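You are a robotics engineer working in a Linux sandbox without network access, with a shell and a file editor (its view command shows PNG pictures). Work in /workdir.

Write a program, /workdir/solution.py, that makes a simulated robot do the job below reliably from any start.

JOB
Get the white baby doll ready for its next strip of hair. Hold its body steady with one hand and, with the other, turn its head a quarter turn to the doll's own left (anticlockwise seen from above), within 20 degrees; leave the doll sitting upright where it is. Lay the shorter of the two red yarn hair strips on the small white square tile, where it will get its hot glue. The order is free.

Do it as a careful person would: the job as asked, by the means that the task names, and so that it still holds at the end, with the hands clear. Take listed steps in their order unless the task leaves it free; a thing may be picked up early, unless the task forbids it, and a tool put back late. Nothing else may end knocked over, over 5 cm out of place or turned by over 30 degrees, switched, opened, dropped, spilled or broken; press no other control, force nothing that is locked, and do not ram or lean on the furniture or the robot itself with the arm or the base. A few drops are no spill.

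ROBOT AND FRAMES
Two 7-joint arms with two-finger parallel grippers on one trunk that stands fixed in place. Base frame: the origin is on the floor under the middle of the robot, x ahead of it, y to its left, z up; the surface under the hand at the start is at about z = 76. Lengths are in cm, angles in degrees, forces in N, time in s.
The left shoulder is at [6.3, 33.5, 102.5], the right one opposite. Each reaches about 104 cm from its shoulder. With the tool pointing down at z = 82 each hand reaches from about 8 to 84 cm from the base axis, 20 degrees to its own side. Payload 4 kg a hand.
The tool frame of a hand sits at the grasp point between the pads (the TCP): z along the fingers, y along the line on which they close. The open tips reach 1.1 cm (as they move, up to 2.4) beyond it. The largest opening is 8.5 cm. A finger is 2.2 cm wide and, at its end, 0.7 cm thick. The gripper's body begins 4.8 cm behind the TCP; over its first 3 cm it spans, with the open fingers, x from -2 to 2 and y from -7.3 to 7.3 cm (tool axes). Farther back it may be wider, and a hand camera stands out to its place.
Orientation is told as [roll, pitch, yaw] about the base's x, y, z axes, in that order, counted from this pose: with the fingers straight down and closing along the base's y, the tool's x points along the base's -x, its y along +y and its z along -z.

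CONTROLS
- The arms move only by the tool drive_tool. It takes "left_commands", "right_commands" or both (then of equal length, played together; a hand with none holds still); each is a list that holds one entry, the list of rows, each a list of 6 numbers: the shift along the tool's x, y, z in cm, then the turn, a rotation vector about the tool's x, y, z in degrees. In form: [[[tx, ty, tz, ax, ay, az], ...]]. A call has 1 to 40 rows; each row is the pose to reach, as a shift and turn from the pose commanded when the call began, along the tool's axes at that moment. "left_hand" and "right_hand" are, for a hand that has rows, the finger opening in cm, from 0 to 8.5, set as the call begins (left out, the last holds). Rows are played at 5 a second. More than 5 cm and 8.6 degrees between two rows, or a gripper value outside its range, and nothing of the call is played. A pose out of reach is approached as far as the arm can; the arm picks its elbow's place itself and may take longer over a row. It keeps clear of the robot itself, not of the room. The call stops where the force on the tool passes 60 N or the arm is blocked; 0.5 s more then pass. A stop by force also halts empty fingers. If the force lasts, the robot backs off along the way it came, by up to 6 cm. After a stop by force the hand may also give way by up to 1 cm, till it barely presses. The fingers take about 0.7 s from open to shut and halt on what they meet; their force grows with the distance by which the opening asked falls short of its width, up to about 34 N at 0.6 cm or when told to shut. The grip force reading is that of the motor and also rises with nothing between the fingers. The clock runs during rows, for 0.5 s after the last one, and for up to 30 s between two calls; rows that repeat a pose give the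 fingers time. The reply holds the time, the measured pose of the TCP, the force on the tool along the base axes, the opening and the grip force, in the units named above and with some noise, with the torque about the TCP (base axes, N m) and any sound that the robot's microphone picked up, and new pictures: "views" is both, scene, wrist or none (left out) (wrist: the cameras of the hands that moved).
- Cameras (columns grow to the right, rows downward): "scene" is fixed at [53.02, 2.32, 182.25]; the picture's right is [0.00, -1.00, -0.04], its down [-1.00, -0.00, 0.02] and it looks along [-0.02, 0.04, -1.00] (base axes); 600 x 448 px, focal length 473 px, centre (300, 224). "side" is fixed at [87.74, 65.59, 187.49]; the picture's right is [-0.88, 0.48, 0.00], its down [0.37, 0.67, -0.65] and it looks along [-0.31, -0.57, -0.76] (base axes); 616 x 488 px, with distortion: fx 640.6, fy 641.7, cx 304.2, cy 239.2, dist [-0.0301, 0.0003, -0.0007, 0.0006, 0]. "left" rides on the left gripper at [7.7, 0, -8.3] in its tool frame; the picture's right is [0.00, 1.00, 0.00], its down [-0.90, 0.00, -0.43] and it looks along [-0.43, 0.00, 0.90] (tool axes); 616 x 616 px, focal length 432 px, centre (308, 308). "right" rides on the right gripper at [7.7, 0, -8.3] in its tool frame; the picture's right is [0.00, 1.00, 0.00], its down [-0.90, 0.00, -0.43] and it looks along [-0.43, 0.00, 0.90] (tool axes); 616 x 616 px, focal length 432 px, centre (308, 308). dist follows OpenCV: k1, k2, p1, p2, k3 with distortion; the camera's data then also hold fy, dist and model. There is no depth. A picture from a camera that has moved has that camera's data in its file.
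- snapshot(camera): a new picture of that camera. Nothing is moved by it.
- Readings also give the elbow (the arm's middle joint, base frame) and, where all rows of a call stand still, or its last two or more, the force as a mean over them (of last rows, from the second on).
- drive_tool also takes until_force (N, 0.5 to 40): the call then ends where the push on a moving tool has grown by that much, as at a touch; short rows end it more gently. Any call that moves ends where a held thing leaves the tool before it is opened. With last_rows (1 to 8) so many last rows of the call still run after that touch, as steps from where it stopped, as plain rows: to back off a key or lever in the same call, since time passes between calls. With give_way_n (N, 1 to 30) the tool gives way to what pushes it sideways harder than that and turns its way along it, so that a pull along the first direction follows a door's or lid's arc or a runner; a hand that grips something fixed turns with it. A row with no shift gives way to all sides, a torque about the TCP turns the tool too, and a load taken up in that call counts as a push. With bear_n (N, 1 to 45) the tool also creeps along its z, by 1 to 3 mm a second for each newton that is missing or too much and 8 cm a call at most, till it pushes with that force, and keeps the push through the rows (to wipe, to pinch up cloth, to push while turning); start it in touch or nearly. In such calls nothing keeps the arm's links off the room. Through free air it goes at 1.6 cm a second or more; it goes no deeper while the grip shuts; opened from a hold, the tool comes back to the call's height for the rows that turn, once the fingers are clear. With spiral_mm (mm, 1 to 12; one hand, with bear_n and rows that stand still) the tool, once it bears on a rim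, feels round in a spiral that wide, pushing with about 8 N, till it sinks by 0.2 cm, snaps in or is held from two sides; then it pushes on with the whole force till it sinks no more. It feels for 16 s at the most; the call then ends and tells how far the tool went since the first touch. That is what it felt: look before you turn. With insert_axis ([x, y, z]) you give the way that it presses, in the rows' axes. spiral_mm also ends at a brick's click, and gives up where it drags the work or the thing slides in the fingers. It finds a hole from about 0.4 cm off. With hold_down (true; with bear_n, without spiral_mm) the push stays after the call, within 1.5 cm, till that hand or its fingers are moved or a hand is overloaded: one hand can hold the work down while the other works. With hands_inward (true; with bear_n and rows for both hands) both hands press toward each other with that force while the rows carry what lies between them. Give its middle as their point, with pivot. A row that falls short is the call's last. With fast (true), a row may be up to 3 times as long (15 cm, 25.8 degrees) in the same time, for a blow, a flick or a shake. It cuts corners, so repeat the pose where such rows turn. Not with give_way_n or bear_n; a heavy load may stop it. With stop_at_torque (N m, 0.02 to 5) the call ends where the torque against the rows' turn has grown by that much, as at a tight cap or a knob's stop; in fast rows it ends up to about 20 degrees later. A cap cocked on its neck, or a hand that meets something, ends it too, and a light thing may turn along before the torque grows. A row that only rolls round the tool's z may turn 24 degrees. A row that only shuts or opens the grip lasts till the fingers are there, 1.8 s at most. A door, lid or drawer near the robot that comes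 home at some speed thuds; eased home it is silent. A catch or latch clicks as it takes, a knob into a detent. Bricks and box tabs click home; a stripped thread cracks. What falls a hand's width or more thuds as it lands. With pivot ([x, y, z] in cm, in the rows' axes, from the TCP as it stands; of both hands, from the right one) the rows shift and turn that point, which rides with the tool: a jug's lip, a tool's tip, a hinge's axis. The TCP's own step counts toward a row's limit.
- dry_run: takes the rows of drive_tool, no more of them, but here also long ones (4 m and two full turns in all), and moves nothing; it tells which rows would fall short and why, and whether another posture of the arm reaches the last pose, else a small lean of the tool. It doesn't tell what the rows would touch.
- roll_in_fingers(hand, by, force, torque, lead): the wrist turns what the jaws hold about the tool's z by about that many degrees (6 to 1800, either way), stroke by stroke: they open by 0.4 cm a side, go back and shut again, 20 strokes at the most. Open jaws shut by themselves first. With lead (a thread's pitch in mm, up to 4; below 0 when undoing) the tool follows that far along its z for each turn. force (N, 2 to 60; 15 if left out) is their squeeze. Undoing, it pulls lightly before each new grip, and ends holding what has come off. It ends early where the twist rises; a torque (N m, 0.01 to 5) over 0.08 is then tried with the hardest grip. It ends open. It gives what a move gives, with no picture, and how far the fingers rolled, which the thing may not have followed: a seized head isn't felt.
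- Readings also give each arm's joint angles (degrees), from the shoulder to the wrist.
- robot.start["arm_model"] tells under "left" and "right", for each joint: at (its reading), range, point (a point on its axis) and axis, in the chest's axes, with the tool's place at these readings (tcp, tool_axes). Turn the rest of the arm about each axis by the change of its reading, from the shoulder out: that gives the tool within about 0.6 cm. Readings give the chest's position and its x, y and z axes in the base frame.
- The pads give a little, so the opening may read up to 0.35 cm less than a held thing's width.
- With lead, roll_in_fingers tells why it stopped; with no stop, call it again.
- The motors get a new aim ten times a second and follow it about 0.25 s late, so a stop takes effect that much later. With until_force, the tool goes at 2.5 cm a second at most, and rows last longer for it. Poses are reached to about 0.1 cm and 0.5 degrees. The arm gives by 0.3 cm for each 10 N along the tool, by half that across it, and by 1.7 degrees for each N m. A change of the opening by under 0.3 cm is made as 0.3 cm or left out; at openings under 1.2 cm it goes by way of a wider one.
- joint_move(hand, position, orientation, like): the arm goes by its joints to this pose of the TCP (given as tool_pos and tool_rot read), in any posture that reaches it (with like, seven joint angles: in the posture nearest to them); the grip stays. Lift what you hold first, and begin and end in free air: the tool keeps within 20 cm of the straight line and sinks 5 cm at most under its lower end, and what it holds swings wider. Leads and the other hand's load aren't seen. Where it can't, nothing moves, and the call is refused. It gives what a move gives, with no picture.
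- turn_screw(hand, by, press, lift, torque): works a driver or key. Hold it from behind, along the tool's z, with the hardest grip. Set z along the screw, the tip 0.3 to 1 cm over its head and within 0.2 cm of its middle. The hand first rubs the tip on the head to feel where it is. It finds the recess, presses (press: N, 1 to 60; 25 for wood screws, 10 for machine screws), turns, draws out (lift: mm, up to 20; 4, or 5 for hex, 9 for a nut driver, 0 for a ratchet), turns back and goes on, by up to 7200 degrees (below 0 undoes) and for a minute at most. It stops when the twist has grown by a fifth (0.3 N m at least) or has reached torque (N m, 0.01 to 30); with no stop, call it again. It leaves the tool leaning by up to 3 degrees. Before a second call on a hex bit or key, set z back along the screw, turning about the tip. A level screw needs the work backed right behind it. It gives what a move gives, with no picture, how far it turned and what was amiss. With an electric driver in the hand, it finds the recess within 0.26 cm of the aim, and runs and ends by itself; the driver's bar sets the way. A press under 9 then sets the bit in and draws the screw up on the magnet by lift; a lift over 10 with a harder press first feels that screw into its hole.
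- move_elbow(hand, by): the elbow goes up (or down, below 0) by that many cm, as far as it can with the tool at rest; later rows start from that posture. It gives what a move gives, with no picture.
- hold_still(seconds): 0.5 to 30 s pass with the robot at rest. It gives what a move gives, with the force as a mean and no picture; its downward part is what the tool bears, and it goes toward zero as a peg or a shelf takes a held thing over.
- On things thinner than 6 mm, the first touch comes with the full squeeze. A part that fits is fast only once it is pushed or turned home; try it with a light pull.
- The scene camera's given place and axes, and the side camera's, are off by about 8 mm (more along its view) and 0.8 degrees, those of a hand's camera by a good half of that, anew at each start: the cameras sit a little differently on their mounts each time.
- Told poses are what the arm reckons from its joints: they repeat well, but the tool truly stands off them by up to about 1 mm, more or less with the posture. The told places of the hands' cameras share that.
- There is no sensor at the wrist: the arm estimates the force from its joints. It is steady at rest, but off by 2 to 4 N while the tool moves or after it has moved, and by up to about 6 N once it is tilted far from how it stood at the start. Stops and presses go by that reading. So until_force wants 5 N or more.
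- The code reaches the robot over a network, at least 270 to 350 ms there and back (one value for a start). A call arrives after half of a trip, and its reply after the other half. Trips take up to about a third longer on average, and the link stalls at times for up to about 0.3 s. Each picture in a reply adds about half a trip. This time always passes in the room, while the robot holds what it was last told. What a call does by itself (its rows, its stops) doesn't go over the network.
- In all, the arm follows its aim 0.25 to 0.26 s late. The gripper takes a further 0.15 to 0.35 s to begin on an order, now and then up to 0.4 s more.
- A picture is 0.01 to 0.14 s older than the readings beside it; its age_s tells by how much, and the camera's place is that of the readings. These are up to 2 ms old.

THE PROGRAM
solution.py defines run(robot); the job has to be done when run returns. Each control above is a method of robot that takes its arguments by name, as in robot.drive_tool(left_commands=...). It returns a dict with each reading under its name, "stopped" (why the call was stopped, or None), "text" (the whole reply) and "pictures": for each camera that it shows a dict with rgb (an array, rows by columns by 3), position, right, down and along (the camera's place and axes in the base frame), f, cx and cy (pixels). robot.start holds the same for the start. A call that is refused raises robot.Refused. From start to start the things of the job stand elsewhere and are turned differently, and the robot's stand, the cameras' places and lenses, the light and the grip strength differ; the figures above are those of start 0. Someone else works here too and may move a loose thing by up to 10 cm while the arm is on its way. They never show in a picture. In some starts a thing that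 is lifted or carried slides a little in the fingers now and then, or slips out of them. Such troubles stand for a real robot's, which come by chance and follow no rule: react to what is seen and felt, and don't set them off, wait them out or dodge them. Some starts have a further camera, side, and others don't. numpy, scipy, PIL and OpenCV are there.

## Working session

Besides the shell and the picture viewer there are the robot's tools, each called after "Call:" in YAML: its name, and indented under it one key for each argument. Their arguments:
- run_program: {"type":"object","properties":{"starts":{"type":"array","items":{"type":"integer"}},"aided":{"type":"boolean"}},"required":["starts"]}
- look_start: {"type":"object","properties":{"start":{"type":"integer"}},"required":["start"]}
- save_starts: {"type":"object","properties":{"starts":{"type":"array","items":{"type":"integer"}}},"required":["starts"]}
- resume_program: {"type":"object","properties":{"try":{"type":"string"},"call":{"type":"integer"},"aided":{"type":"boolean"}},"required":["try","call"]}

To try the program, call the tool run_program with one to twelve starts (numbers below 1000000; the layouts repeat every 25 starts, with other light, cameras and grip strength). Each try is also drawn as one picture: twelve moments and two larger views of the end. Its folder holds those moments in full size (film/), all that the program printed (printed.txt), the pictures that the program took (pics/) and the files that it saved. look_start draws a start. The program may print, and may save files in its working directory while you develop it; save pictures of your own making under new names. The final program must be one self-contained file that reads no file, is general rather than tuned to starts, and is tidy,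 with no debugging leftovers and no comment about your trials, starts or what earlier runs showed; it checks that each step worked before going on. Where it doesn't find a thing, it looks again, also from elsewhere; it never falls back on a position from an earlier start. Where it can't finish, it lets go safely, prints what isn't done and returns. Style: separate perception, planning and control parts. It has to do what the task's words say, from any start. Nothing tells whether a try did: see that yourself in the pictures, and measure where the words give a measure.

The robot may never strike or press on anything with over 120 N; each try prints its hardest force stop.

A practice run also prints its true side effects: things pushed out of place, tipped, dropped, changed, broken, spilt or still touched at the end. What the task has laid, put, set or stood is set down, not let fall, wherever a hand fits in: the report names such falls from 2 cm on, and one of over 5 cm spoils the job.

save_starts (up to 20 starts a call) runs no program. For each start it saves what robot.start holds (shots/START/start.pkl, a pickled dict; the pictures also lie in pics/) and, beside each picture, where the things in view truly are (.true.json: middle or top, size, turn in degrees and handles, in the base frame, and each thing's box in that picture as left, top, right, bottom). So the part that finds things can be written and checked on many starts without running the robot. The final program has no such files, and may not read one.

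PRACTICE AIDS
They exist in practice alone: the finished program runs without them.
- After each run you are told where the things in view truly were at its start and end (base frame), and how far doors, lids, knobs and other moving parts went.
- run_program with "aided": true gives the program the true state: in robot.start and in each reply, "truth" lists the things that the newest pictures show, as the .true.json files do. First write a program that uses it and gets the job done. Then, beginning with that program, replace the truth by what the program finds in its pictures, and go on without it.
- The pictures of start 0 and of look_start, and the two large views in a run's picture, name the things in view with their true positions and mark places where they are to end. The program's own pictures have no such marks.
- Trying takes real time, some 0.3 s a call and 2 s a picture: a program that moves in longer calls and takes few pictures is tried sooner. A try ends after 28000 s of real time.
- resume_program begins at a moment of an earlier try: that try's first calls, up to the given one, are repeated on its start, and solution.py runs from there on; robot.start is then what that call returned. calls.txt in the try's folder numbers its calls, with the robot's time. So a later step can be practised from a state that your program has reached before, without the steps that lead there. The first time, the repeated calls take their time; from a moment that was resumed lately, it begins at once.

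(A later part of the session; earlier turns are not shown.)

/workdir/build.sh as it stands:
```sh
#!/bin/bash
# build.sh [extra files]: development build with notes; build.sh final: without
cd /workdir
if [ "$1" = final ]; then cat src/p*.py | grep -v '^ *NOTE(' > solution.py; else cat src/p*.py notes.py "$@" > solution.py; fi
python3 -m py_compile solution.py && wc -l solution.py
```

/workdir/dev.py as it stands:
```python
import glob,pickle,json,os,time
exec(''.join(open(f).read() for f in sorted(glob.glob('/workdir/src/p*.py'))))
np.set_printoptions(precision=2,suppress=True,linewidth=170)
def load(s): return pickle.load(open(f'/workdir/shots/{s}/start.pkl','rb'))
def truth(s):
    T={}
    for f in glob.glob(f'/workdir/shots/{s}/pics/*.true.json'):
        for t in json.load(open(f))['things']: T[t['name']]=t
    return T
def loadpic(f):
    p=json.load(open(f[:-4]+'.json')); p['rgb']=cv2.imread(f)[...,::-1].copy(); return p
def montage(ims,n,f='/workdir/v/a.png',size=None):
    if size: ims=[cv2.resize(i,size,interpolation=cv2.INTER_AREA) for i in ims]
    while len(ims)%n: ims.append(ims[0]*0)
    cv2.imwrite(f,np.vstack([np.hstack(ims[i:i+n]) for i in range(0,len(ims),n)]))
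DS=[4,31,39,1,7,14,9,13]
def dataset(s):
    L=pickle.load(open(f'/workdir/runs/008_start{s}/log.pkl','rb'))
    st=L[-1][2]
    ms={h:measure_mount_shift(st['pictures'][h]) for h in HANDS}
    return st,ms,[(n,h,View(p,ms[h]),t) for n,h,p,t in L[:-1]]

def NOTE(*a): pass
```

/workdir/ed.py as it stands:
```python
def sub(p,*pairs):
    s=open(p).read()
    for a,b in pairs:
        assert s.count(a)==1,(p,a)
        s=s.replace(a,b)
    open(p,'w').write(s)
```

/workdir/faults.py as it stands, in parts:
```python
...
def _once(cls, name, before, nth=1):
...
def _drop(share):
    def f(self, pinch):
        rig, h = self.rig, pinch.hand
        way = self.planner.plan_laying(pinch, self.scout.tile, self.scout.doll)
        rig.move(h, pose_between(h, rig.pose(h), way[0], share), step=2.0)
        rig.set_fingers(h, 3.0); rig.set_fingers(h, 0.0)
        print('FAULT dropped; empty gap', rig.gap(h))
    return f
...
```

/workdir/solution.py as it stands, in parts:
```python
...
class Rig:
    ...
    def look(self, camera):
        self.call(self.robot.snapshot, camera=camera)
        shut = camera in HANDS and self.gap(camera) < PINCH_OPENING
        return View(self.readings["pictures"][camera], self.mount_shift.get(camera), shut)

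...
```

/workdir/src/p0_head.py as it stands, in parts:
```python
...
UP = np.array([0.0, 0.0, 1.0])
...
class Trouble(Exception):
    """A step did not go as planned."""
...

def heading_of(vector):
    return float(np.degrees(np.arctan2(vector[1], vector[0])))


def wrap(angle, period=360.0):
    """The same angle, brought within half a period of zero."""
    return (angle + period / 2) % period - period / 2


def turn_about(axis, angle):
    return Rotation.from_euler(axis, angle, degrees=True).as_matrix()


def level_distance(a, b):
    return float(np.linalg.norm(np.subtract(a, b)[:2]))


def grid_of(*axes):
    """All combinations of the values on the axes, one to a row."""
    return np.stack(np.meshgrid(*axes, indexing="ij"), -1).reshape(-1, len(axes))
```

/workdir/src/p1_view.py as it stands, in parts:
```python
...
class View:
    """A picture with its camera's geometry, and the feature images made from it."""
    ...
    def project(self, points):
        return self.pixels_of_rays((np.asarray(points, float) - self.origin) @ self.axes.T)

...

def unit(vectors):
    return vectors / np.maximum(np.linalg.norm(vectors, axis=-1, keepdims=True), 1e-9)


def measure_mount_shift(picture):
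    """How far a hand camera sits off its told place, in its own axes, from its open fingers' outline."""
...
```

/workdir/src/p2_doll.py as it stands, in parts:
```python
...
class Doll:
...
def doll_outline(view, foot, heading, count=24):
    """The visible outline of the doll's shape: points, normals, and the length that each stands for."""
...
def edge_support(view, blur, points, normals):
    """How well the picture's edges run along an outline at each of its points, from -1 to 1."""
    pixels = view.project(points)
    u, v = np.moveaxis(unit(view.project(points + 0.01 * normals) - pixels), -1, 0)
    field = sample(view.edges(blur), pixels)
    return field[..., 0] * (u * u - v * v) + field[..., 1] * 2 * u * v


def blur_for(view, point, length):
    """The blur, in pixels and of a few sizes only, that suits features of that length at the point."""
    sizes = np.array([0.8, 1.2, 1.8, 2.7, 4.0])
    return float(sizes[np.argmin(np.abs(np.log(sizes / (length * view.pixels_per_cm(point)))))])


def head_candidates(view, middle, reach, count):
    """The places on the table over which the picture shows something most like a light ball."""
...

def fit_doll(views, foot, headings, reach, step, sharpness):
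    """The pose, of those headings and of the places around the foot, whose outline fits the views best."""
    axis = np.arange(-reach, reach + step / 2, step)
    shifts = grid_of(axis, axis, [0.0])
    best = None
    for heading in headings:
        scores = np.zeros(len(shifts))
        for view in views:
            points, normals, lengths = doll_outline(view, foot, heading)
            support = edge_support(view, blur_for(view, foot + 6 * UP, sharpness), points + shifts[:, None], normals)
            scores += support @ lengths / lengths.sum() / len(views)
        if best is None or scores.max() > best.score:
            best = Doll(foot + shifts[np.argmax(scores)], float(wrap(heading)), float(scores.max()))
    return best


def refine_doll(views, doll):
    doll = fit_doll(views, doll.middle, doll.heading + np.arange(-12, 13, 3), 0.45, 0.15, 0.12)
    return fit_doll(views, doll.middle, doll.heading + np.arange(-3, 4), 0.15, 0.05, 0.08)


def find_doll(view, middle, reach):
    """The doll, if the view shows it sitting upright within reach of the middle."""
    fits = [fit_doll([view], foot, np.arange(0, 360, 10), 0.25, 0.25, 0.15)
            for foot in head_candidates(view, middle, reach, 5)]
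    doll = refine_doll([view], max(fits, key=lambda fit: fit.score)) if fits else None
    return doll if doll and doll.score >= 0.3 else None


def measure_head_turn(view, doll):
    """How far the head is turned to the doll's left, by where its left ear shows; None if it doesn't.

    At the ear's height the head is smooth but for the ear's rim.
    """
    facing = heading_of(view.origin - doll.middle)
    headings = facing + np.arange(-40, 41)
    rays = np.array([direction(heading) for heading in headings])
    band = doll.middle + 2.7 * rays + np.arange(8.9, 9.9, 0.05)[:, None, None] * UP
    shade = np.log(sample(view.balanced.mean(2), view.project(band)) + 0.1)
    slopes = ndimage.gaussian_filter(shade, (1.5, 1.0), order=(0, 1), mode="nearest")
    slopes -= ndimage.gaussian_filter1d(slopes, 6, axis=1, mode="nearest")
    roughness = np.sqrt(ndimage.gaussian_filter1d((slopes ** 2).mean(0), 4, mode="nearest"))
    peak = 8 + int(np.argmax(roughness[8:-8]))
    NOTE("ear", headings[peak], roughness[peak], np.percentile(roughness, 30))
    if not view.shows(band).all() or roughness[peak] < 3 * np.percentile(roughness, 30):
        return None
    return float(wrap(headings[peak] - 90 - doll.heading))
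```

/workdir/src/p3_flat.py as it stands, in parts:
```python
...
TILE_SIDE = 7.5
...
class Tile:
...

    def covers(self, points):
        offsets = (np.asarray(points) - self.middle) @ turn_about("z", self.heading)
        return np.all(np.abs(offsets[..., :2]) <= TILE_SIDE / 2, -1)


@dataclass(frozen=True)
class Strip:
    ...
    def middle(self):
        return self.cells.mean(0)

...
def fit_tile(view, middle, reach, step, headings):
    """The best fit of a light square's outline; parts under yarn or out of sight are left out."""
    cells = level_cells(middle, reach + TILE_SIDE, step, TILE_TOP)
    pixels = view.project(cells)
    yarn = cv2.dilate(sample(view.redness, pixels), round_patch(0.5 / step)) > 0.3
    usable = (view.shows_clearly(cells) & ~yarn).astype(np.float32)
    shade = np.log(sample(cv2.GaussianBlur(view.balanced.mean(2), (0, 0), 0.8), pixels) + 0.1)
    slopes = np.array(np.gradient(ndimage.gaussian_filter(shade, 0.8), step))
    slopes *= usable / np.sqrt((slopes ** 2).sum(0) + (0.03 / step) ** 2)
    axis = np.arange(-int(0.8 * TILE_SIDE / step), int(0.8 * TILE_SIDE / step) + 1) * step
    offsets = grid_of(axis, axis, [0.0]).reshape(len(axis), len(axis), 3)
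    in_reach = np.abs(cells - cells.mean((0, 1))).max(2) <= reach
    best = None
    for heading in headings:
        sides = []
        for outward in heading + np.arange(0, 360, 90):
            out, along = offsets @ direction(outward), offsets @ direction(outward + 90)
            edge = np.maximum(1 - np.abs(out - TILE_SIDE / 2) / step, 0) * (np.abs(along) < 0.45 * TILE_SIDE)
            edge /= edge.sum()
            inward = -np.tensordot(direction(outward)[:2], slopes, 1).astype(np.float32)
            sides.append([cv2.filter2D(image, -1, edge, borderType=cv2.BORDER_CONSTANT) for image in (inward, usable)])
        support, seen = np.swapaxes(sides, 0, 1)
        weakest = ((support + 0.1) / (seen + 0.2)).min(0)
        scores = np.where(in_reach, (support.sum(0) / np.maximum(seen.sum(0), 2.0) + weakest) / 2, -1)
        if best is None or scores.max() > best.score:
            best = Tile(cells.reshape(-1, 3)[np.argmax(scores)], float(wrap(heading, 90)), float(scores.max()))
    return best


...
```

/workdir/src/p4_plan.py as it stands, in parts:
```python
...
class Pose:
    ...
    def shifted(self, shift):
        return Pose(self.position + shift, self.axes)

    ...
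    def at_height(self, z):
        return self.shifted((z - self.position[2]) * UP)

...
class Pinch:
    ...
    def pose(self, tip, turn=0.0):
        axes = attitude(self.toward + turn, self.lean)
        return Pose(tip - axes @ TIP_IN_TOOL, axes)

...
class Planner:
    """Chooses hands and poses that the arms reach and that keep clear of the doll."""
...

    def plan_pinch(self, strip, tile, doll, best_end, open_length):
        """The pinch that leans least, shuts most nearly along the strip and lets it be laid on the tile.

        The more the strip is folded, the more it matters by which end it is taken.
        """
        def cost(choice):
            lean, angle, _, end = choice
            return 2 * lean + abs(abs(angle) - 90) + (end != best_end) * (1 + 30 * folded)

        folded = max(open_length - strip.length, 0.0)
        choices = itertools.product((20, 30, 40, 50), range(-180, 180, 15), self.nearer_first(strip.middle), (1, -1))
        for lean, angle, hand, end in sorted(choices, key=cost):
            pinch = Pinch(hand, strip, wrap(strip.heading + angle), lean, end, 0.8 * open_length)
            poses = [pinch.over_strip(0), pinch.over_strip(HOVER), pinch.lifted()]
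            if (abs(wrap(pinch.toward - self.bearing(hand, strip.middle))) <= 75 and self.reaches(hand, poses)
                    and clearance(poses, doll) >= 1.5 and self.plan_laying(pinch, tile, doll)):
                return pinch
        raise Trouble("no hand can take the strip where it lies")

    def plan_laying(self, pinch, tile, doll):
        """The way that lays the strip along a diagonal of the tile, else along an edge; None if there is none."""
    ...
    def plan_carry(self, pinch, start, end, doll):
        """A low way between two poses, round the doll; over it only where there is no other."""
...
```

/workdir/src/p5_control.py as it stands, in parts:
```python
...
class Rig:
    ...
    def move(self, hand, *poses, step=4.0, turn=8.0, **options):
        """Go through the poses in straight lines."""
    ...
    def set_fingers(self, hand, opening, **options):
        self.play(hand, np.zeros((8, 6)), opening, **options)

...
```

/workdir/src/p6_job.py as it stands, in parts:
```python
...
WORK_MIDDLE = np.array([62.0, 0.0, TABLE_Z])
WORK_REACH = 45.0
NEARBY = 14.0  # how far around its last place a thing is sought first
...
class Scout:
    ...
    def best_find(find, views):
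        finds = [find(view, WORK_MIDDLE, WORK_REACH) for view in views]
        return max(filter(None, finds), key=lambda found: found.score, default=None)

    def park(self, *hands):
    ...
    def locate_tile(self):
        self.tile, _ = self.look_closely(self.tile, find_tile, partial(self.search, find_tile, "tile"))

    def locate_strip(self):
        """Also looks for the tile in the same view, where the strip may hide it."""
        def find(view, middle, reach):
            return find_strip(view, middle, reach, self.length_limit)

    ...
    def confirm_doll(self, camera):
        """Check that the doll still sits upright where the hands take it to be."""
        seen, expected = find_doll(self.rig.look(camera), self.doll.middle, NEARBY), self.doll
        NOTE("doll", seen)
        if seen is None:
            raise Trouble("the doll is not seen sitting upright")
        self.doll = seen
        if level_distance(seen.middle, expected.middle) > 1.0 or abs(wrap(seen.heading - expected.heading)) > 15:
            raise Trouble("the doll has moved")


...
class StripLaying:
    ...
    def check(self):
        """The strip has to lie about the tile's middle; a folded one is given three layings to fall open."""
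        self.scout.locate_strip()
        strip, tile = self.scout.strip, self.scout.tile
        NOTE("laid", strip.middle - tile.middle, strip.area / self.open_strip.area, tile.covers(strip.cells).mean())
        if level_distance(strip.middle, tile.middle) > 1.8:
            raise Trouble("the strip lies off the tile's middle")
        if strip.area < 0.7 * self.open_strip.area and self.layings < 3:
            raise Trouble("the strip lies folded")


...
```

Call:
run_program:
  starts: [107,114,109]
  aided: true

```text
start 107: the program ran to its end; ended at 241 s after 73 calls; force stops 0; side effects: none; picture: runs/016_start107/film.png
truly, at the start (base frame, cm): baby doll middle [63.8, 0.0, 79.5], turned -90.0 degrees; doll head middle [64.0, 0.0, 86.0], turned to -0.0 degrees (shut 0.0, open 90.0); yarn hair strip middle [85.3, 13.7, 76.1], its own corners [[84.2, 19.2, 76.1], [82.0, 10.7, 76.1], [88.5, 11.0, 76.1], [89.0, 16.7, 76.1]], 100% lying open; drip tile middle [50.0, 18.0, 76.3], turned -90.0 degrees; doll right arm middle [65.6, -3.5, 80.5], turned to -0.0 degrees (shut 0.0, open 60.0); doll left arm middle [65.6, 3.5, 80.5], turned to -0.0 degrees (shut 0.0, open 60.0); doll right leg middle [66.9, -2.5, 77.1], turned to -0.0 degrees (shut 0.0, open 80.0); display base middle [65.0, -33.5, 76.6], turned -90.0 degrees; doll left leg middle [66.9, 2.5, 77.1], turned to -0.0 degrees (shut 0.0, open 80.0); moss bag middle [72.9, -21.0, 77.0]
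truly, at the end (base frame, cm): baby doll middle [64.9, 0.3, 79.5], turned -77.0 degrees; doll head middle [65.1, 0.3, 86.0], turned to 90.0 degrees (shut 0.0, open 90.0); yarn hair strip middle [49.9, 16.9, 76.7], its own corners [[44.5, 18.2, 76.6], [51.1, 12.9, 76.1], [53.7, 18.5, 76.7], [48.8, 21.4, 76.7]], 100% lying open; drip tile middle [50.0, 18.0, 76.3], turned -90.0 degrees; display base middle [65.0, -33.5, 76.6], turned -90.0 degrees; silicone finger cap middle [64.8, 20.8, 76.7], turned 161.0 degrees; silicone finger cap middle [70.0, 22.3, 76.7], turned -137.0 degrees; silicone finger cap middle [73.0, 30.1, 76.7], turned -161.0 degrees; moss bag middle [72.9, -21.0, 77.0]; glue gun trigger middle [76.3, 35.0, 77.7], turned to -0.0 degrees (shut 0.0, open 17.0)
truly, parts that move: doll head turns from 0 (shut) to 90 (open) degrees: -0 at the start, -0.7 to 90 on the way, 90 at the end; doll right arm turns from 0 (shut) to 60 (open) degrees: -0 at the start, -0 to -0 on the way, -0 at the end; doll left arm turns from 0 (shut) to 60 (open) degrees: -0 at the start, -0 to -0 on the way, -0 at the end; doll right leg turns from 0 (shut) to 80 (open) degrees: -0 at the start, -0 to -0 on the way, 0 at the end; doll left leg turns from 0 (shut) to 80 (open) degrees: -0 at the start, -0 to 0.1 on the way, 0.1 at the end; glue gun switch slides from 0 (shut) to 8 (open) mm: 8 at the start, 8 to 8 on the way, 8 at the end; glue gun trigger turns from 0 (shut) to 17 (open) degrees: -0 at the start, -0 to -0 on the way, -0 at the end; loaded glue stick slides from 0 (shut) to 110 (open) mm: 0 at the start, 0 to 0 on the way, 0 at the end
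FAULT [20, 20, 50, 'tile']
While turning the doll's head: the doll has moved.
FAULT tile
Done: the head is turned and the shorter strip lies on the tile.

start 114: the program ran to its end; ended at 184 s after 63 calls; force stops 0; side effects: none; picture: runs/016_start114/film.png
truly, at the start (base frame, cm): baby doll middle [53.8, -20.0, 79.5], turned -90.0 degrees; doll head middle [54.0, -20.0, 86.0], turned to -0.0 degrees (shut 0.0, open 90.0); yarn hair strip middle [75.3, -6.4, 76.1], its own corners [[74.2, -0.8, 76.1], [72.0, -9.3, 76.1], [78.5, -9.0, 76.1], [79.0, -3.3, 76.1]], 100% lying open; drip tile middle [40.0, -2.0, 76.3], turned -90.0 degrees; doll right arm middle [55.6, -23.5, 80.5], turned to -0.0 degrees (shut 0.0, open 60.0); doll left arm middle [55.6, -16.5, 80.5], turned to -0.0 degrees (shut 0.0, open 60.0); doll right leg middle [56.9, -22.6, 77.1], turned to -0.0 degrees (shut 0.0, open 80.0); moss bag middle [62.9, -41.0, 77.0]; display base middle [55.0, -53.5, 76.6], turned -90.0 degrees; doll left leg middle [56.9, -17.5, 77.1], turned to -0.0 degrees (shut 0.0, open 80.0)
truly, at the end (base frame, cm): baby doll middle [54.5, -20.1, 79.5], turned -99.0 degrees; doll head middle [54.7, -20.1, 86.0], turned to 89.9 degrees (shut 0.0, open 90.0); yarn hair strip middle [39.0, -2.1, 76.7], its own corners [[40.0, 3.3, 76.6], [35.0, -3.6, 76.2], [40.8, -5.8, 76.7], [43.5, -0.8, 76.7]], 100% lying open; drip tile middle [40.0, -2.0, 76.3], turned -90.0 degrees; doll right arm middle [55.7, -23.8, 80.5], turned to -0.0 degrees (shut 0.0, open 60.0); doll left arm middle [56.8, -17.0, 80.5], turned to -0.0 degrees (shut 0.0, open 60.0); glue gun switch middle [67.3, 19.4, 79.5], slid to 0.8 (shut 0.0, open 0.8); loaded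 glue stick middle [63.3, 23.6, 77.7], slid to 0.0 (shut 0.0, open 11.0); doll right leg middle [57.1, -23.1, 77.1], turned to 0.0 degrees (shut 0.0, open 80.0); doll left leg middle [57.9, -18.1, 77.1], turned to 0.0 degrees (shut 0.0, open 80.0); moss bag middle [62.9, -41.0, 77.0]; hot glue gun middle [67.9, 14.2, 77.7], turned -30.0 degrees; glue gun cord middle [60.4, 42.3, 76.6]; glue trimming middle [70.2, -31.2, 76.1], its own corners [[68.8, -30.0, 76.1], [70.3, -31.8, 76.1], [71.4, -32.0, 76.1], [71.5, -31.3, 76.1]], 100% lying open; glue gun trigger middle [66.3, 14.9, 77.7], turned to -0.0 degrees (shut 0.0, open 17.0)
truly, parts that move: doll head turns from 0 (shut) to 90 (open) degrees: -0 at the start, -0.1 to 89.9 on the way, 89.9 at the end; doll right arm turns from 0 (shut) to 60 (open) degrees: -0 at the start, -0 to -0 on the way, -0 at the end; doll left arm turns from 0 (shut) to 60 (open) degrees: -0 at the start, -0 to -0 on the way, -0 at the end; doll right leg turns from 0 (shut) to 80 (open) degrees: -0 at the start, -0 to 0.1 on the way, 0 at the end; doll left leg turns from 0 (shut) to 80 (open) degrees: -0 at the start, -0 to -0 on the way, 0 at the end; glue gun switch slides from 0 (shut) to 8 (open) mm: 8 at the start, 8 to 8 on the way, 8 at the end; loaded glue stick slides from 0 (shut) to 110 (open) mm: 0 at the start, 0 to 0 on the way, 0 at the end; glue gun trigger turns from 0 (shut) to 17 (open) degrees: -0 at the start, -0 to -0 on the way, -0 at the end
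FAULT [-20, 10, 40, 'strip']
FAULT strip
While laying the shorter strip on the tile: the strip has moved.
Done: the head is turned and the shorter strip lies on the tile.

start 109: the program ran to its end; ended at 306 s after 107 calls; force stops 0; side effects: none; picture: runs/016_start109/film.png
truly, at the start (base frame, cm): baby doll middle [58.8, -15.0, 79.5], turned -90.0 degrees; doll head middle [59.0, -15.0, 86.0], turned to -0.0 degrees (shut 0.0, open 90.0); yarn hair strip middle [80.3, -1.4, 76.1], its own corners [[79.2, 4.2, 76.1], [77.0, -4.3, 76.1], [83.5, -4.0, 76.1], [84.0, 1.7, 76.1]], 100% lying open; drip tile middle [45.0, 3.0, 76.3], turned -90.0 degrees; silicone finger cap middle [59.8, 5.7, 76.7], turned 161.0 degrees; silicone finger cap middle [65.0, 7.3, 76.7], turned -137.0 degrees; silicone finger cap middle [68.0, 15.1, 76.7], turned -161.0 degrees; doll left arm middle [60.6, -11.5, 80.5], turned to -0.0 degrees (shut 0.0, open 60.0); glue gun trigger middle [71.3, 19.9, 77.7], turned to -0.0 degrees (shut 0.0, open 17.0); glue gun switch middle [72.3, 24.4, 79.5], slid to 0.8 (shut 0.0, open 0.8); loaded glue stick middle [68.3, 28.6, 77.7], slid to 0.0 (shut 0.0, open 11.0)
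truly, at the end (base frame, cm): baby doll middle [59.6, -15.2, 79.5], turned -99.0 degrees; doll head middle [59.8, -15.2, 86.0], turned to 90.0 degrees (shut 0.0, open 90.0); yarn hair strip middle [45.0, 4.1, 76.9], its own corners [[44.8, 9.5, 76.3], [41.8, 1.9, 76.8], [47.7, 0.9, 76.7], [47.7, 5.4, 78.1]], 92% lying open; drip tile middle [45.0, 3.0, 76.3], turned -90.0 degrees; doll right arm middle [60.9, -18.9, 80.5], turned to -0.0 degrees (shut 0.0, open 60.0); glue gun switch middle [72.3, 24.4, 79.5], slid to 0.8 (shut 0.0, open 0.8); loaded glue stick middle [68.3, 28.6, 77.7], slid to 0.0 (shut 0.0, open 11.0); doll left arm middle [62.0, -12.0, 80.5], turned to -0.0 degrees (shut 0.0, open 60.0); moss bag middle [67.9, -36.0, 77.0]; doll right leg middle [62.3, -18.2, 77.1], turned to 0.1 degrees (shut 0.0, open 80.0); hot glue gun middle [72.9, 19.2, 77.7], turned -30.0 degrees; glue gun trigger middle [71.3, 19.9, 77.7], turned to -0.0 degrees (shut 0.0, open 17.0); doll left leg middle [63.1, -13.1, 77.1], turned to 0.0 degrees (shut 0.0, open 80.0)
truly, parts that move: doll head turns from 0 (shut) to 90 (open) degrees: -0 at the start, -0.2 to 90 on the way, 90 at the end; doll left arm turns from 0 (shut) to 60 (open) degrees: -0 at the start, -0 to -0 on the way, -0 at the end; glue gun trigger turns from 0 (shut) to 17 (open) degrees: -0 at the start, -0 to -0 on the way, -0 at the end; glue gun switch slides from 0 (shut) to 8 (open) mm: 8 at the start, 8 to 8 on the way, 8 at the end; loaded glue stick slides from 0 (shut) to 110 (open) mm: 0 at the start, 0 to 0 on the way, 0 at the end; doll right arm turns from 0 (shut) to 60 (open) degrees: -0 at the start, -0 to -0 on the way, -0 at the end; doll right leg turns from 0 (shut) to 80 (open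) degrees: -0 at the start, -0 to 0.1 on the way, 0.1 at the end; doll left leg turns from 0 (shut) to 80 (open) degrees: -0 at the start, -0 to -0 on the way, 0 at the end
FAULT [-10, 20, 50, 'drop']
While turning the doll's head: the doll has moved.
While turning the doll's head: the doll has moved.
FAULT dropped; empty gap 0.0
While laying the shorter strip on the tile: the strip has slipped from the fingers.
Done: the head is turned and the shorter strip lies on the tile.
```

```bash
cd /workdir; for s in 107 109; do echo $s; grep -n -E '^(play|doll|close Doll|head|ear)' runs/016_start$s/notes.txt | sed -E 's/ q \[[^]]*\]//' | cut -c1-130 | awk '/head turn/{print;exit}{print}' | grep -E -B1 ':(doll|head)' | grep -v '^--' ; done
```

```text
107
10:play left 9 None [63.27, 2.94, 95.35] F [-0.1, -1.1, 1.1] gap 8.53 0 t 33.8 None
11:doll Doll([63.95 -0.15] h1 s0.48)
12:play right 11 None [56.45, -3.06, 80.48] F [3.5, -2.4, -2.6] gap 8.53 0.1 t 37.9 None
13:doll Doll([63.95 -0.05] h0 s0.49)
14:play right 14 None [62.23, -0.61, 78.35] F [1.8, -1.7, -0.6] gap 8.53 0.1 t 42.5 None
15:doll Doll([63.95 -0.1 ] h-1 s0.47)
17:play right 8 0 [62.25, -0.64, 78.57] F [2.7, -1.5, 2.0] gap 5.42 30.2 t 49.5 None
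18:doll Doll([64.35 -0.1 ] h165 s0.41)
29:play left 9 None [63.79, 2.76, 95.42] F [0.2, -1.1, 1.6] gap 8.53 0 t 107 None
30:doll Doll([64.6  0.1] h7 s0.53)
31:play right 11 None [57.39, -3.54, 80.41] F [3.5, 0.2, -2.5] gap 8.49 0.1 t 111 None
32:doll Doll([64.55  0.1 ] h6 s0.52)
33:play right 14 None [62.9, -0.75, 78.44] F [2.9, -1.7, -1.4] gap 8.49 0 t 115 None
34:doll Doll([64.55  0.1 ] h6 s0.54)
36:play right 8 0 [62.9, -0.73, 78.59] F [1.5, -2.0, 0.9] gap 5.42 29.4 t 122 None
37:doll Doll([65. -0.] h11 s0.49)
45:play right 5 None [58.12, -4.1, 80.54] F [3.6, -1.7, -0.4] gap 8.49 0 t 147 None
46:doll Doll([65.1  0.3] h14 s0.41)
47:ear -163 0.0479 0.0104
48:head turn 92.7 89.9
109
11:play right 14 None [56.37, -13.68, 95.32] F [0.6, -2.3, 0.1] gap 8.51 0 t 32.1 None
12:doll Doll([ 58.85 -15.05] h0 s0.44)
13:play left 11 None [51.0, -13.93, 80.71] F [2.3, -0.4, 1.7] gap 8.51 0 t 36.1 None
14:doll Doll([ 58.85 -14.9 ] h0 s0.48)
15:play left 14 None [57.04, -14.55, 78.29] F [1.4, -0.4, 2.2] gap 8.51 0 t 40.8 None
16:doll Doll([ 58.9 -15. ] h1 s0.46)
18:play left 8 0 [57.03, -14.59, 78.45] F [0.9, -2.6, 5.2] gap 5.28 36.5 t 47.5 None
19:doll Doll([ 59.05 -14.65] h139 s0.34)
29:play right 15 None [56.55, -13.81, 95.35] F [-1.6, -3.1, 1.0] gap 8.51 0.1 t 82.5 None
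30:doll Doll([ 59.25 -15.05] h-5 s0.47)
31:play left 11 None [51.48, -13.18, 80.55] F [1.6, -1.4, 2.3] gap 8.51 0.1 t 86.5 None
32:doll Doll([ 59.25 -15.05] h-4 s0.51)
33:play left 14 None [57.47, -14.58, 78.45] F [0.7, -0.5, 2.3] gap 8.51 0 t 91.2 None
34:doll Doll([ 59.3  -15.05] h158 s0.38)
42:play right 15 None [56.54, -13.97, 95.29] F [1.2, -2.2, 0.2] gap 8.51 0.1 t 130 None
43:doll Doll([ 59.25 -15.  ] h-3 s0.45)
44:play left 11 None [51.46, -13.34, 80.65] F [0.8, -2.2, 2.1] gap 8.51 0.1 t 134 None
45:doll Doll([ 59.3 -15. ] h-5 s0.48)
46:play left 14 None [57.63, -14.5, 78.4] F [1.9, -1.3, 2.9] gap 8.51 0 t 139 None
47:doll Doll([ 59.3 -15. ] h-5 s0.47)
49:play left 8 0 [57.58, -14.57, 78.5] F [0.4, -0.6, 3.9] gap 5.32 36.4 t 146 None
50:doll Doll([ 59.5  -14.75] h-12 s0.46)
58:play left 5 None [52.08, -11.8, 80.5] F [0.8, -2.0, 2.5] gap 8.47 0 t 172 None
59:doll Doll([ 59.65 -15.2 ] h-9 s0.55)
60:ear 169 0.0578 0.00453
61:head turn 88.2 89.8
```

```bash
cd /workdir; cat > t17.py <<'E'
from dev import *
ims=[]
for s,h,m in ((107,'left',(63.95,-0.1)),(109,'right',(58.9,-15))):
    d=f'runs/016_start{s}/pics/'; ms=measure_mount_shift(loadpic(d+f'000_{h}.png'))
    for f in sorted(glob.glob(d+f'*_{h}.png'))[1:16]:
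        v=View(loadpic(f),ms); M=np.array([*m,76.])
        if level_distance(v.origin,M)>15: continue
        g=find_doll(v,M,14)
        if g is None: continue
        r=refine_doll([v],Doll(g.middle,0,0))
        print(f[-14:],'%.0f %.2f | %.0f %.2f'%(g.heading,g.score,r.heading,r.score))
        if abs(g.heading)>30:
            for dd,c in ((g,(0,0,255)),(r,(0,255,0))):
                im=v.rgb[...,::-1].copy()
                for q in v.project(doll_outline(v,dd.middle,dd.heading)[0]): cv2.circle(im,tuple(q.astype(int)),2,c,-1)
                ims.append(im)
montage(ims[::2]+ims[1::2],3,size=(440,440))
E
python3 t17.py
```

```text
s/010_left.png 1 0.49 | 1 0.49
s/013_left.png 1 0.49 | -1 0.49
s/015_left.png 0 0.47 | 0 0.48
s/019_left.png 165 0.41 | 4 0.46
s/028_left.png 8 0.49 | 8 0.49
s/037_left.png 7 0.53 | 7 0.53
s/040_left.png 6 0.52 | 6 0.52
s/042_left.png 6 0.54 | 6 0.54
s/046_left.png 11 0.49 | 11 0.49
s/058_left.png 14 0.41 | 12 0.46
/005_right.png 1 0.49 | 0 0.50
/012_right.png 0 0.44 | 0 0.44
/014_right.png 0 0.48 | 0 0.48
/017_right.png 0 0.46 | 0 0.46
/021_right.png 139 0.34 | -6 0.45
/030_right.png -4 0.48 | -4 0.48
/037_right.png -5 0.47 | -5 0.47
/039_right.png -4 0.51 | -4 0.51
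/042_right.png 158 0.40 | -4 0.49
/049_right.png -4 0.47 | -4 0.47
/055_right.png -5 0.45 | -3 0.45
/057_right.png -5 0.48 | -5 0.48
/060_right.png -5 0.48 | -5 0.48
/063_right.png -12 0.46 | -12 0.46
/075_right.png -9 0.54 | -9 0.54
```

View /workdir/v/a.png

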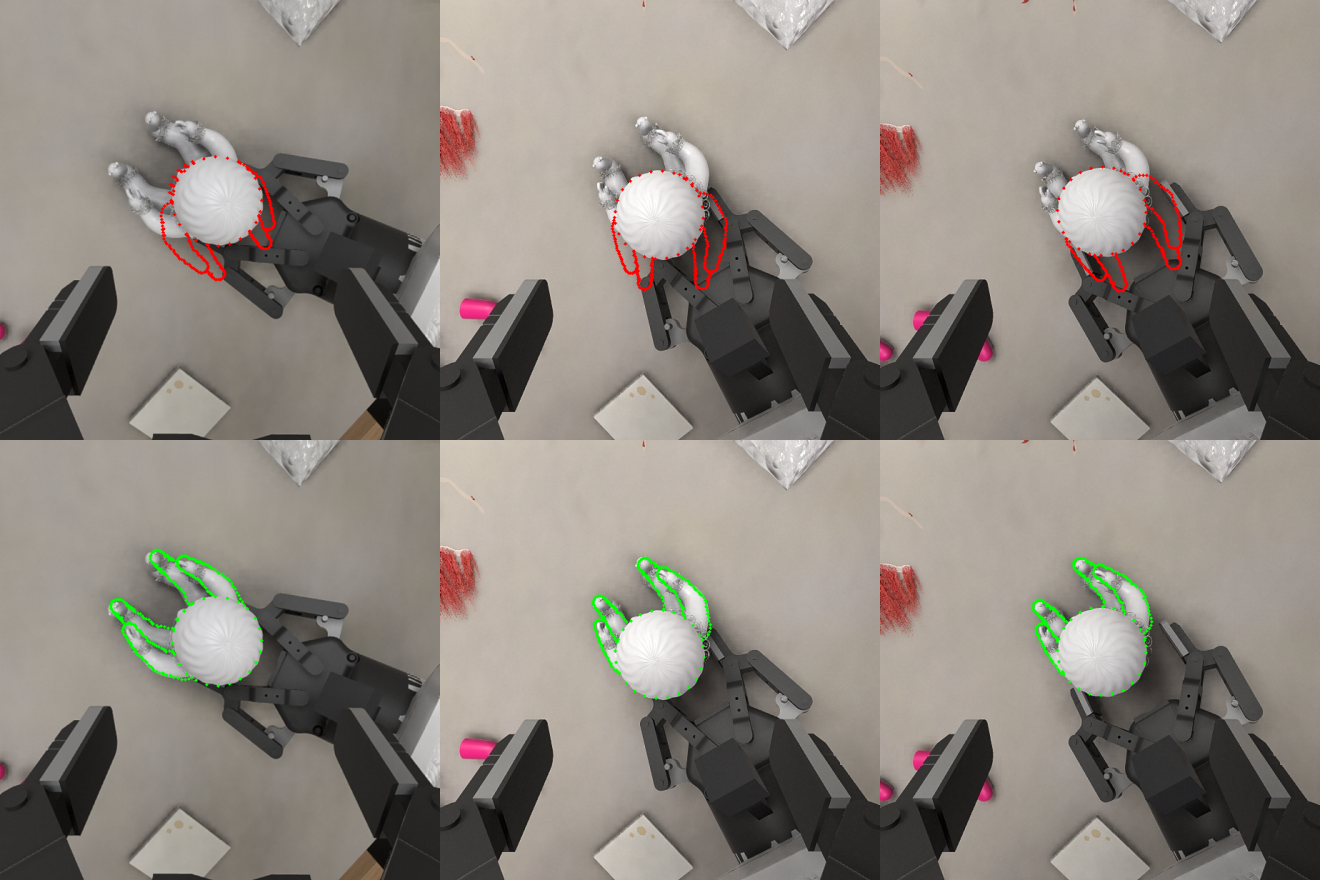

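```bash
cd /workdir; python3 - <<'E'
from ed import sub
s=open('src/p2_doll.py').read()
old=s[s.index('def fit_doll('):s.index('def measure_head_turn(')]
new='''def fit_doll(view, foot, headings, reach, step, sharpness):
    """The pose, of those headings and of the places around the foot, whose outline fits the view best."""
    axis = np.arange(-reach, reach + step / 2, step)
    shifts = grid_of(axis, axis, [0.0])
    blur = blur_for(view, foot + 6 * UP, sharpness)
    fits = []
    for heading in headings:
        points, normals, lengths = doll_outline(view, foot, heading)
        scores = edge_support(view, blur, points + shifts[:, None], normals) @ lengths / lengths.sum()
        fits.append(Doll(foot + shifts[np.argmax(scores)], float(wrap(heading)), float(scores.max())))
    return best_of(fits)


def refine_doll(view, doll):
    doll = fit_doll(view, doll.middle, doll.heading + np.arange(-12, 13, 3), 0.45, 0.15, 0.12)
    return fit_doll(view, doll.middle, doll.heading + np.arange(-3, 4), 0.15, 0.05, 0.08)


def find_doll(view, middle, reach, expected=None):
    """The doll, if the view shows it sitting upright within reach of the middle.

    An expected pose is tried as well, since a gripper's fingers beside the doll can pass for its limbs.
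    """
    rough = best_of(fit_doll(view, foot, np.arange(0, 360, 10), 0.25, 0.25, 0.15)
                    for foot in head_candidates(view, middle, reach, 5))
    doll = best_of(refine_doll(view, guess) for guess in (rough, expected) if guess)
    return doll if doll and doll.score >= 0.3 else None


'''
sub('src/p2_doll.py',(old,new))
sub('src/p1_view.py',('''def unit(vectors):
    return vectors / np.maximum(np.linalg.norm(vectors, axis=-1, keepdims=True), 1e-9)


''','''def best_of(finds):
    """The find with the highest score; None if nothing was found."""
    return max(filter(None, finds), key=lambda found: found.score, default=None)


'''))
sub('src/p0_head.py',('''def heading_of(vector):''','''def unit(vectors):
    return vectors / np.maximum(np.linalg.norm(vectors, axis=-1, keepdims=True), 1e-9)


def heading_of(vector):'''))
sub('src/p3_flat.py',
('''    best = None
    for heading in headings:''','''    fits = []
    for heading in headings:'''),
('''        if best is None or scores.max() > best.score:
            best = Tile(cells.reshape(-1, 3)[np.argmax(scores)], float(wrap(heading, 90)), float(scores.max()))
    return best
''','''        fits.append(Tile(cells.reshape(-1, 3)[np.argmax(scores)], float(wrap(heading, 90)), float(scores.max())))
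    return best_of(fits)
'''),
('''
    def covers(self, points):
        offsets = (np.asarray(points) - self.middle) @ turn_about("z", self.heading)
        return np.all(np.abs(offsets[..., :2]) <= TILE_SIDE / 2, -1)
''',''))
sub('src/p6_job.py',
('''        finds = [find(view, WORK_MIDDLE, WORK_REACH) for view in views]
        return max(filter(None, finds), key=lambda found: found.score, default=None)
''','''        return best_of(find(view, WORK_MIDDLE, WORK_REACH) for view in views)
'''),
('''        seen, expected = find_doll(self.rig.look(camera), self.doll.middle, NEARBY), self.doll
''','''        expected = self.doll
        seen = find_doll(self.rig.look(camera), expected.middle, NEARBY, expected)
'''),
(', tile.covers(strip.cells).mean())',')'))
E
./build.sh final; python3 -m pyflakes solution.py 2>&1 | head; sed -n '/^# The job/,$p' solution.py
```

```text
1131 solution.py
python3.13: No module named pyflakes
# The job
# =============================================================================

WORK_MIDDLE = np.array([62.0, 0.0, TABLE_Z])
WORK_REACH = 45.0
NEARBY = 14.0  # how far around its last place a thing is sought first
LOOKOUTS = ((0, 45), (-60, 35), (20, 52), (-20, 15))  # swing and lean of each
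HIP_WIDTH = 5.4
HEAD_WIDTH = 5.6
QUARTER_TURN = 90.0
TRIES = 6


class Scout:
    """Moves the hands' cameras about to find things, and keeps where each was last seen."""

    def __init__(self, rig, planner):
        self.rig = rig
        self.planner = planner
        self.doll = self.best_find(find_doll, rig.start_views)
        self.tile = self.best_find(find_tile, rig.start_views)
        self.strip = None
        self.length_limit = np.inf  # between the lengths of the two strips

    @staticmethod
    def best_find(find, views):
        return best_of(find(view, WORK_MIDDLE, WORK_REACH) for view in views)

    def park(self, *hands):
        for hand in hands:
            self.rig.travel_high(hand, self.planner.lookout(hand))

    def lookout_views(self, hands):
        """A view for each of the hands, from one lookout after another."""
        for swing, lean in LOOKOUTS:
            for hand in hands:
                self.rig.travel_high(hand, self.planner.lookout(hand, swing, lean))
            yield [self.rig.look(hand) for hand in hands]

    def search(self, find, name, hands=HANDS):
        for views in self.lookout_views(hands):
            found = self.best_find(find, views + [self.rig.look(camera) for camera in self.rig.fixed_cameras])
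            if found:
                return found
        raise Trouble(f"the {name} is nowhere to be seen")

    def search_shorter_strip(self):
        patches = {hand: [] for hand in HANDS}
        for views in self.lookout_views(HANDS):
            for hand, view in zip(HANDS, views):
                patches[hand] += find_red_patches(view, WORK_MIDDLE + [15, 0, 0], WORK_REACH + 10)
            strips = lying_strips(patches["left"], patches["right"])
            if len(strips) >= 2:
                self.length_limit = (strips[0].length + strips[1].length) / 2
                return strips[0]
        raise Trouble("the two strips are not both to be seen")

    def look_closely(self, thing, find, search):
        """Find a thing anew from right above it, following it or searching for it if it has moved."""
        for _ in range(TRIES):
            thing = thing or search()
            hand = self.planner.nearer_first(thing.middle)[0]
            self.park(other_hand(hand))
            self.rig.travel(hand, self.planner.look_pose(hand, thing.middle))
            view = self.rig.look(hand)
            seen = find(view, thing.middle, NEARBY)
            if seen and level_distance(seen.middle, thing.middle) < 4:
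                return seen, view
            thing = seen
        raise Trouble("what was seen from afar is not there from close by")

    def locate_doll(self):
        self.doll, _ = self.look_closely(self.doll, find_doll, partial(self.search, find_doll, "doll"))

    def locate_tile(self):
        self.tile, _ = self.look_closely(self.tile, find_tile, partial(self.search, find_tile, "tile"))

    def locate_strip(self):
        """Also looks for the tile in the same view, where the strip may hide it."""
        def find(view, middle, reach):
            return find_strip(view, middle, reach, self.length_limit)

        strip, view = self.look_closely(self.strip, find, self.search_shorter_strip)
        self.strip = headed_by_strands(view, strip)
        if self.tile and level_distance(self.strip.middle, self.tile.middle) < TILE_SIDE:
            self.tile = find_tile(view, self.tile.middle, NEARBY) or self.tile

    def confirm_doll(self, camera):
        """Check that the doll still sits upright where the hands take it to be."""
        expected = self.doll
        seen = find_doll(self.rig.look(camera), expected.middle, NEARBY, expected)
        if seen is None:
            raise Trouble("the doll is not seen sitting upright")
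        self.doll = seen
        if level_distance(seen.middle, expected.middle) > 1.0 or abs(wrap(seen.heading - expected.heading)) > 15:
            raise Trouble("the doll has moved")


class HeadTurning:
    name = "turning the doll's head"

    def __init__(self, rig, planner, scout):
        self.rig, self.planner, self.scout = rig, planner, scout
        self.turn = 0.0  # of the head so far

    def attempt(self):
        self.scout.locate_doll()
        plan = self.planner.plan_doll(self.scout.doll)
        self.scout.park(plan.turner)
        try:
            self.hold_body(plan)
            self.turn_head(plan)
            self.let_go_and_check(plan)
        finally:
            for hand in (plan.turner, plan.holder):
                self.rig.open_fingers(hand)
                self.rig.rise(hand)

    def hold_body(self, plan):
        rig, scout = self.rig, self.scout
        rig.travel_high(plan.holder, plan.behind(scout.doll, 12, HIGH_Z - TABLE_Z))
        rig.travel(plan.turner, plan.over_head(scout.doll, self.turn))
        scout.confirm_doll(plan.turner)
        rig.move(plan.holder, plan.behind(scout.doll, 11, 10), plan.off_hips(scout.doll), step=2.5)
        scout.confirm_doll(plan.turner)
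        rig.move(plan.holder, plan.on_hips(scout.doll), step=0.5, until_force=12)
        scout.confirm_doll(plan.turner)
        rig.grasp(plan.holder, HIP_WIDTH)
        scout.confirm_doll(plan.turner)

    def turn_head(self, plan):
        rig, doll = self.rig, self.scout.doll
        rig.move(plan.turner, plan.on_head(doll, self.turn), step=0.8)
        rig.grasp(plan.turner, HEAD_WIDTH)
        start = rig.pose(plan.turner)
        missing = QUARTER_TURN - self.turn
        angles = np.linspace(0, missing, int(abs(missing) / 4) + 2)[1:]
        stopped = rig.play(plan.turner, [start.row_to(start.turned(doll.middle, angle)) for angle in angles])
        self.turn += Rotation.from_matrix(rig.pose(plan.turner).axes @ start.axes.T).as_rotvec(degrees=True)[2]
        rig.check_grasp(plan.turner, HEAD_WIDTH)
        rig.check_grasp(plan.holder, HIP_WIDTH)
        if stopped or abs(self.turn - QUARTER_TURN) > 8:
            raise Trouble("the hand did not get all the way round")

    def let_go_and_check(self, plan):
        """See that the doll sits by itself, and how far its ear has come round."""
        rig, scout = self.rig, self.scout
        rig.open_fingers(plan.turner)
        rig.move(plan.turner, plan.over_head(scout.doll, self.turn), step=1.5)
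        rig.open_fingers(plan.holder)
        for swing in (0, -25, 25):
            rig.move(plan.holder, plan.off_hips(scout.doll).turned(scout.doll.middle, swing), step=1.5)
            scout.confirm_doll(plan.turner)
            seen = measure_head_turn(rig.look(plan.holder), scout.doll)
            if seen is not None:
                self.turn = seen
                break
        else:
            print("The doll's ear is not to be seen, so the head's turn is known from the wrist alone.")
        if abs(self.turn - QUARTER_TURN) > 12:
            raise Trouble(f"the head stands at {self.turn:.0f} degrees")


class StripLaying:
    name = "laying the shorter strip on the tile"

    def __init__(self, rig, planner, scout):
        self.rig, self.planner, self.scout = rig, planner, scout
        self.open_strip = None  # as it looked before it was touched
        self.end = 1  # by which to take it
        self.layings = 0

    def attempt(self):
        scout = self.scout
        if self.layings == 0:
            scout.locate_tile()
        scout.locate_strip()
        self.open_strip = self.open_strip or scout.strip
        pinch = self.planner.plan_pinch(scout.strip, scout.tile, scout.doll, self.end, self.open_strip.length)
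        scout.park(other_hand(pinch.hand))
        try:
            self.pick(pinch)
            self.rig.move(pinch.hand, *self.carry(pinch), step=0.8)
            self.layings += 1
        finally:
            scout.strip = scout.strip.moved_to(self.rig.pose(pinch.hand).point(TIP_IN_TOOL))
            self.rig.release_yarn(pinch.hand)
        self.check()

    def pick(self, pinch):
        rig, hand = self.rig, pinch.hand
        hover = pinch.over_strip(HOVER)
        rig.travel(hand, hover.drawn_back(8).at_height(SAFE_Z))
        rig.move(hand, hover.drawn_back(5), hover, step=2.5)
        if not lies_as_before(rig.look(hand), pinch.strip):
            raise Trouble("the strip has moved")
        rig.set_fingers(hand, PINCH_OPENING)
        rig.move(hand, pinch.over_strip(2.0), step=1.0)
        if not rig.lower_to_touch(hand, 3.0):
            raise Trouble("the fingers did not get down to the strip")
        rig.set_fingers(hand, 0.0, bear_n=8)
        if rig.holds_yarn(hand):
            rig.move(hand, pinch.lifted(), step=1.0, opening=0.0)
        if not rig.holds_yarn(hand):
            self.end = -self.end
            raise Trouble("the fingers have not got the strip")

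    def carry(self, pinch):
        """Bring the strip to where its laying begins, see that the tile is there, and give the rest of the way."""
        rig, scout, hand = self.rig, self.scout, pinch.hand
        for _ in range(TRIES):
            expected = scout.tile
            way = self.planner.plan_laying(pinch, expected, scout.doll)
            if way is None:
                raise Trouble("this hand can't lay the strip where the tile is")
            rig.move(hand, *self.planner.plan_carry(pinch, rig.pose(hand), way[0], scout.doll), step=2.0, turn=5.0)
            if not rig.holds_yarn(hand):
                raise Trouble("the strip has slipped from the fingers")
            seen, tolerance = find_tile(rig.look(hand), expected.middle, NEARBY), 0.7
            if seen is None:
                seen, tolerance = scout.search(find_tile, "tile", [other_hand(hand)]), 2.0
            if level_distance(seen.middle, expected.middle) < tolerance:
                return way[1:]
            scout.tile = seen
        raise Trouble("the tile does not stay in place")

    def check(self):
        """The strip has to lie about the tile's middle; a folded one is given three layings to fall open."""
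        self.scout.locate_strip()
        strip, tile = self.scout.strip, self.scout.tile
        if level_distance(strip.middle, tile.middle) > 1.8:
            raise Trouble("the strip lies off the tile's middle")
        if strip.area < 0.7 * self.open_strip.area and self.layings < 3:
            raise Trouble("the strip lies folded")


def succeeds(name, attempt):
    """Try a part of the job, anew after any trouble; tells whether it got done."""
    for _ in range(TRIES):
        try:
            attempt()
            return True
        except Trouble as trouble:
            print(f"While {name}: {trouble}.")
    print(f"Not done: {name}.")
    return False


def run(robot):
    planner = Planner(robot.start)
    rig = Rig(robot, planner)
    scout = Scout(rig, planner)
    head, strip = HeadTurning(rig, planner, scout), StripLaying(rig, planner, scout)
    outcomes = [succeeds(head.name, head.attempt),
                succeeds(strip.name, strip.attempt),
                succeeds("taking the hands clear", partial(scout.park, *HANDS))]
    if all(outcomes):
        print("Done: the head is turned and the shorter strip lies on the tile.")
```

```bash
cd /workdir; python3 - <<'E'
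from ed import sub
sub('src/p4_plan.py',
('doll, best_end, open_length):','doll, first_end, open_length):'),
('''        The more the strip is folded, the more it matters by which end it is taken.
''','''        A folded strip is best taken by its narrower end, from which it falls open.
'''),
('(end != best_end) * (1 + 30 * folded)','(end != first_end) + (end != 1) * 30 * folded'))
sub('src/p6_job.py',
('''        if self.layings == 0:
            scout.locate_tile()
        scout.locate_strip()
        self.open_strip = self.open_strip or scout.strip
''','''        if self.open_strip is None:
            scout.locate_tile()
        scout.locate_strip()
        self.open_strip = self.open_strip or scout.strip
'''),
('self.end = 1  # by which to take it','self.end = 1  # by which to take it; the other is tried after a miss'),
('''        raise Trouble("the two strips are not both to be seen")
''','''        if strips and strips[0].length < 2 * TILE_SIDE:
            print("Only one strip is to be seen; it is short enough to suit the tile.")
            return strips[0]
        raise Trouble("the shorter strip is nowhere to be seen")
'''),
('self.length_limit = np.inf  # between the lengths of the two strips','self.length_limit = 2 * TILE_SIDE  # set between the two strips\' lengths once both are seen'),
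('strips[0].length < 2 * TILE_SIDE:','strips[0].length < self.length_limit:'))
E
grep -h '^strips' runs/01[1-6]*/notes.txt | awk '{print gsub(/Strip\(/,"")}' | sort | uniq -c
cat > f5.py <<'E'


_CASES = {(64, 0): (0, 20, 30, 'drop'), (54, -20): (0, 0, 20, 'lone'), (59, -15): (0, 20, 40, 'ontile')}
_case = []
_pd, _pp, _ls = Planner.plan_doll, Planner.plan_pinch, lying_strips
def _drop_on_tile(self, pinch):
    rig, h = self.rig, pinch.hand
    way = self.planner.plan_laying(pinch, self.scout.tile, self.scout.doll)
    rig.move(h, *self.planner.plan_carry(pinch, rig.pose(h), way[0], self.scout.doll), step=2.0)
    rig.move(h, way[-1].at_height(way[0].position[2]).shifted((way[0].position - way[-1].position) * [.3, .3, 0]))
    rig.set_fingers(h, 3.0); rig.set_fingers(h, 0.0); print('FAULT dropped on tile')
def _plan_doll(self, doll):
    global lying_strips
    if not _case:
        _case.extend(min(_CASES.items(), key=lambda c: np.hypot(*(doll.middle[:2] - c[0])))[1]); print('FAULT', _case)
        if _case[3] == 'ontile': _once(StripLaying, 'carry', _drop_on_tile)
        if _case[3] == 'lone': lying_strips = lambda a, b: _ls(a, b)[:1]
        if _case[3] == 'drop': _once(StripLaying, 'carry', _drop(0.1))
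    return replace(_pd(self, doll), swing=_case[0], lean=_case[1])
Planner.plan_doll = _plan_doll
E
./build.sh faults.py f5.py
```

```text
      6 0
      3 1
     28 2
      1 3
1211 solution.py
```

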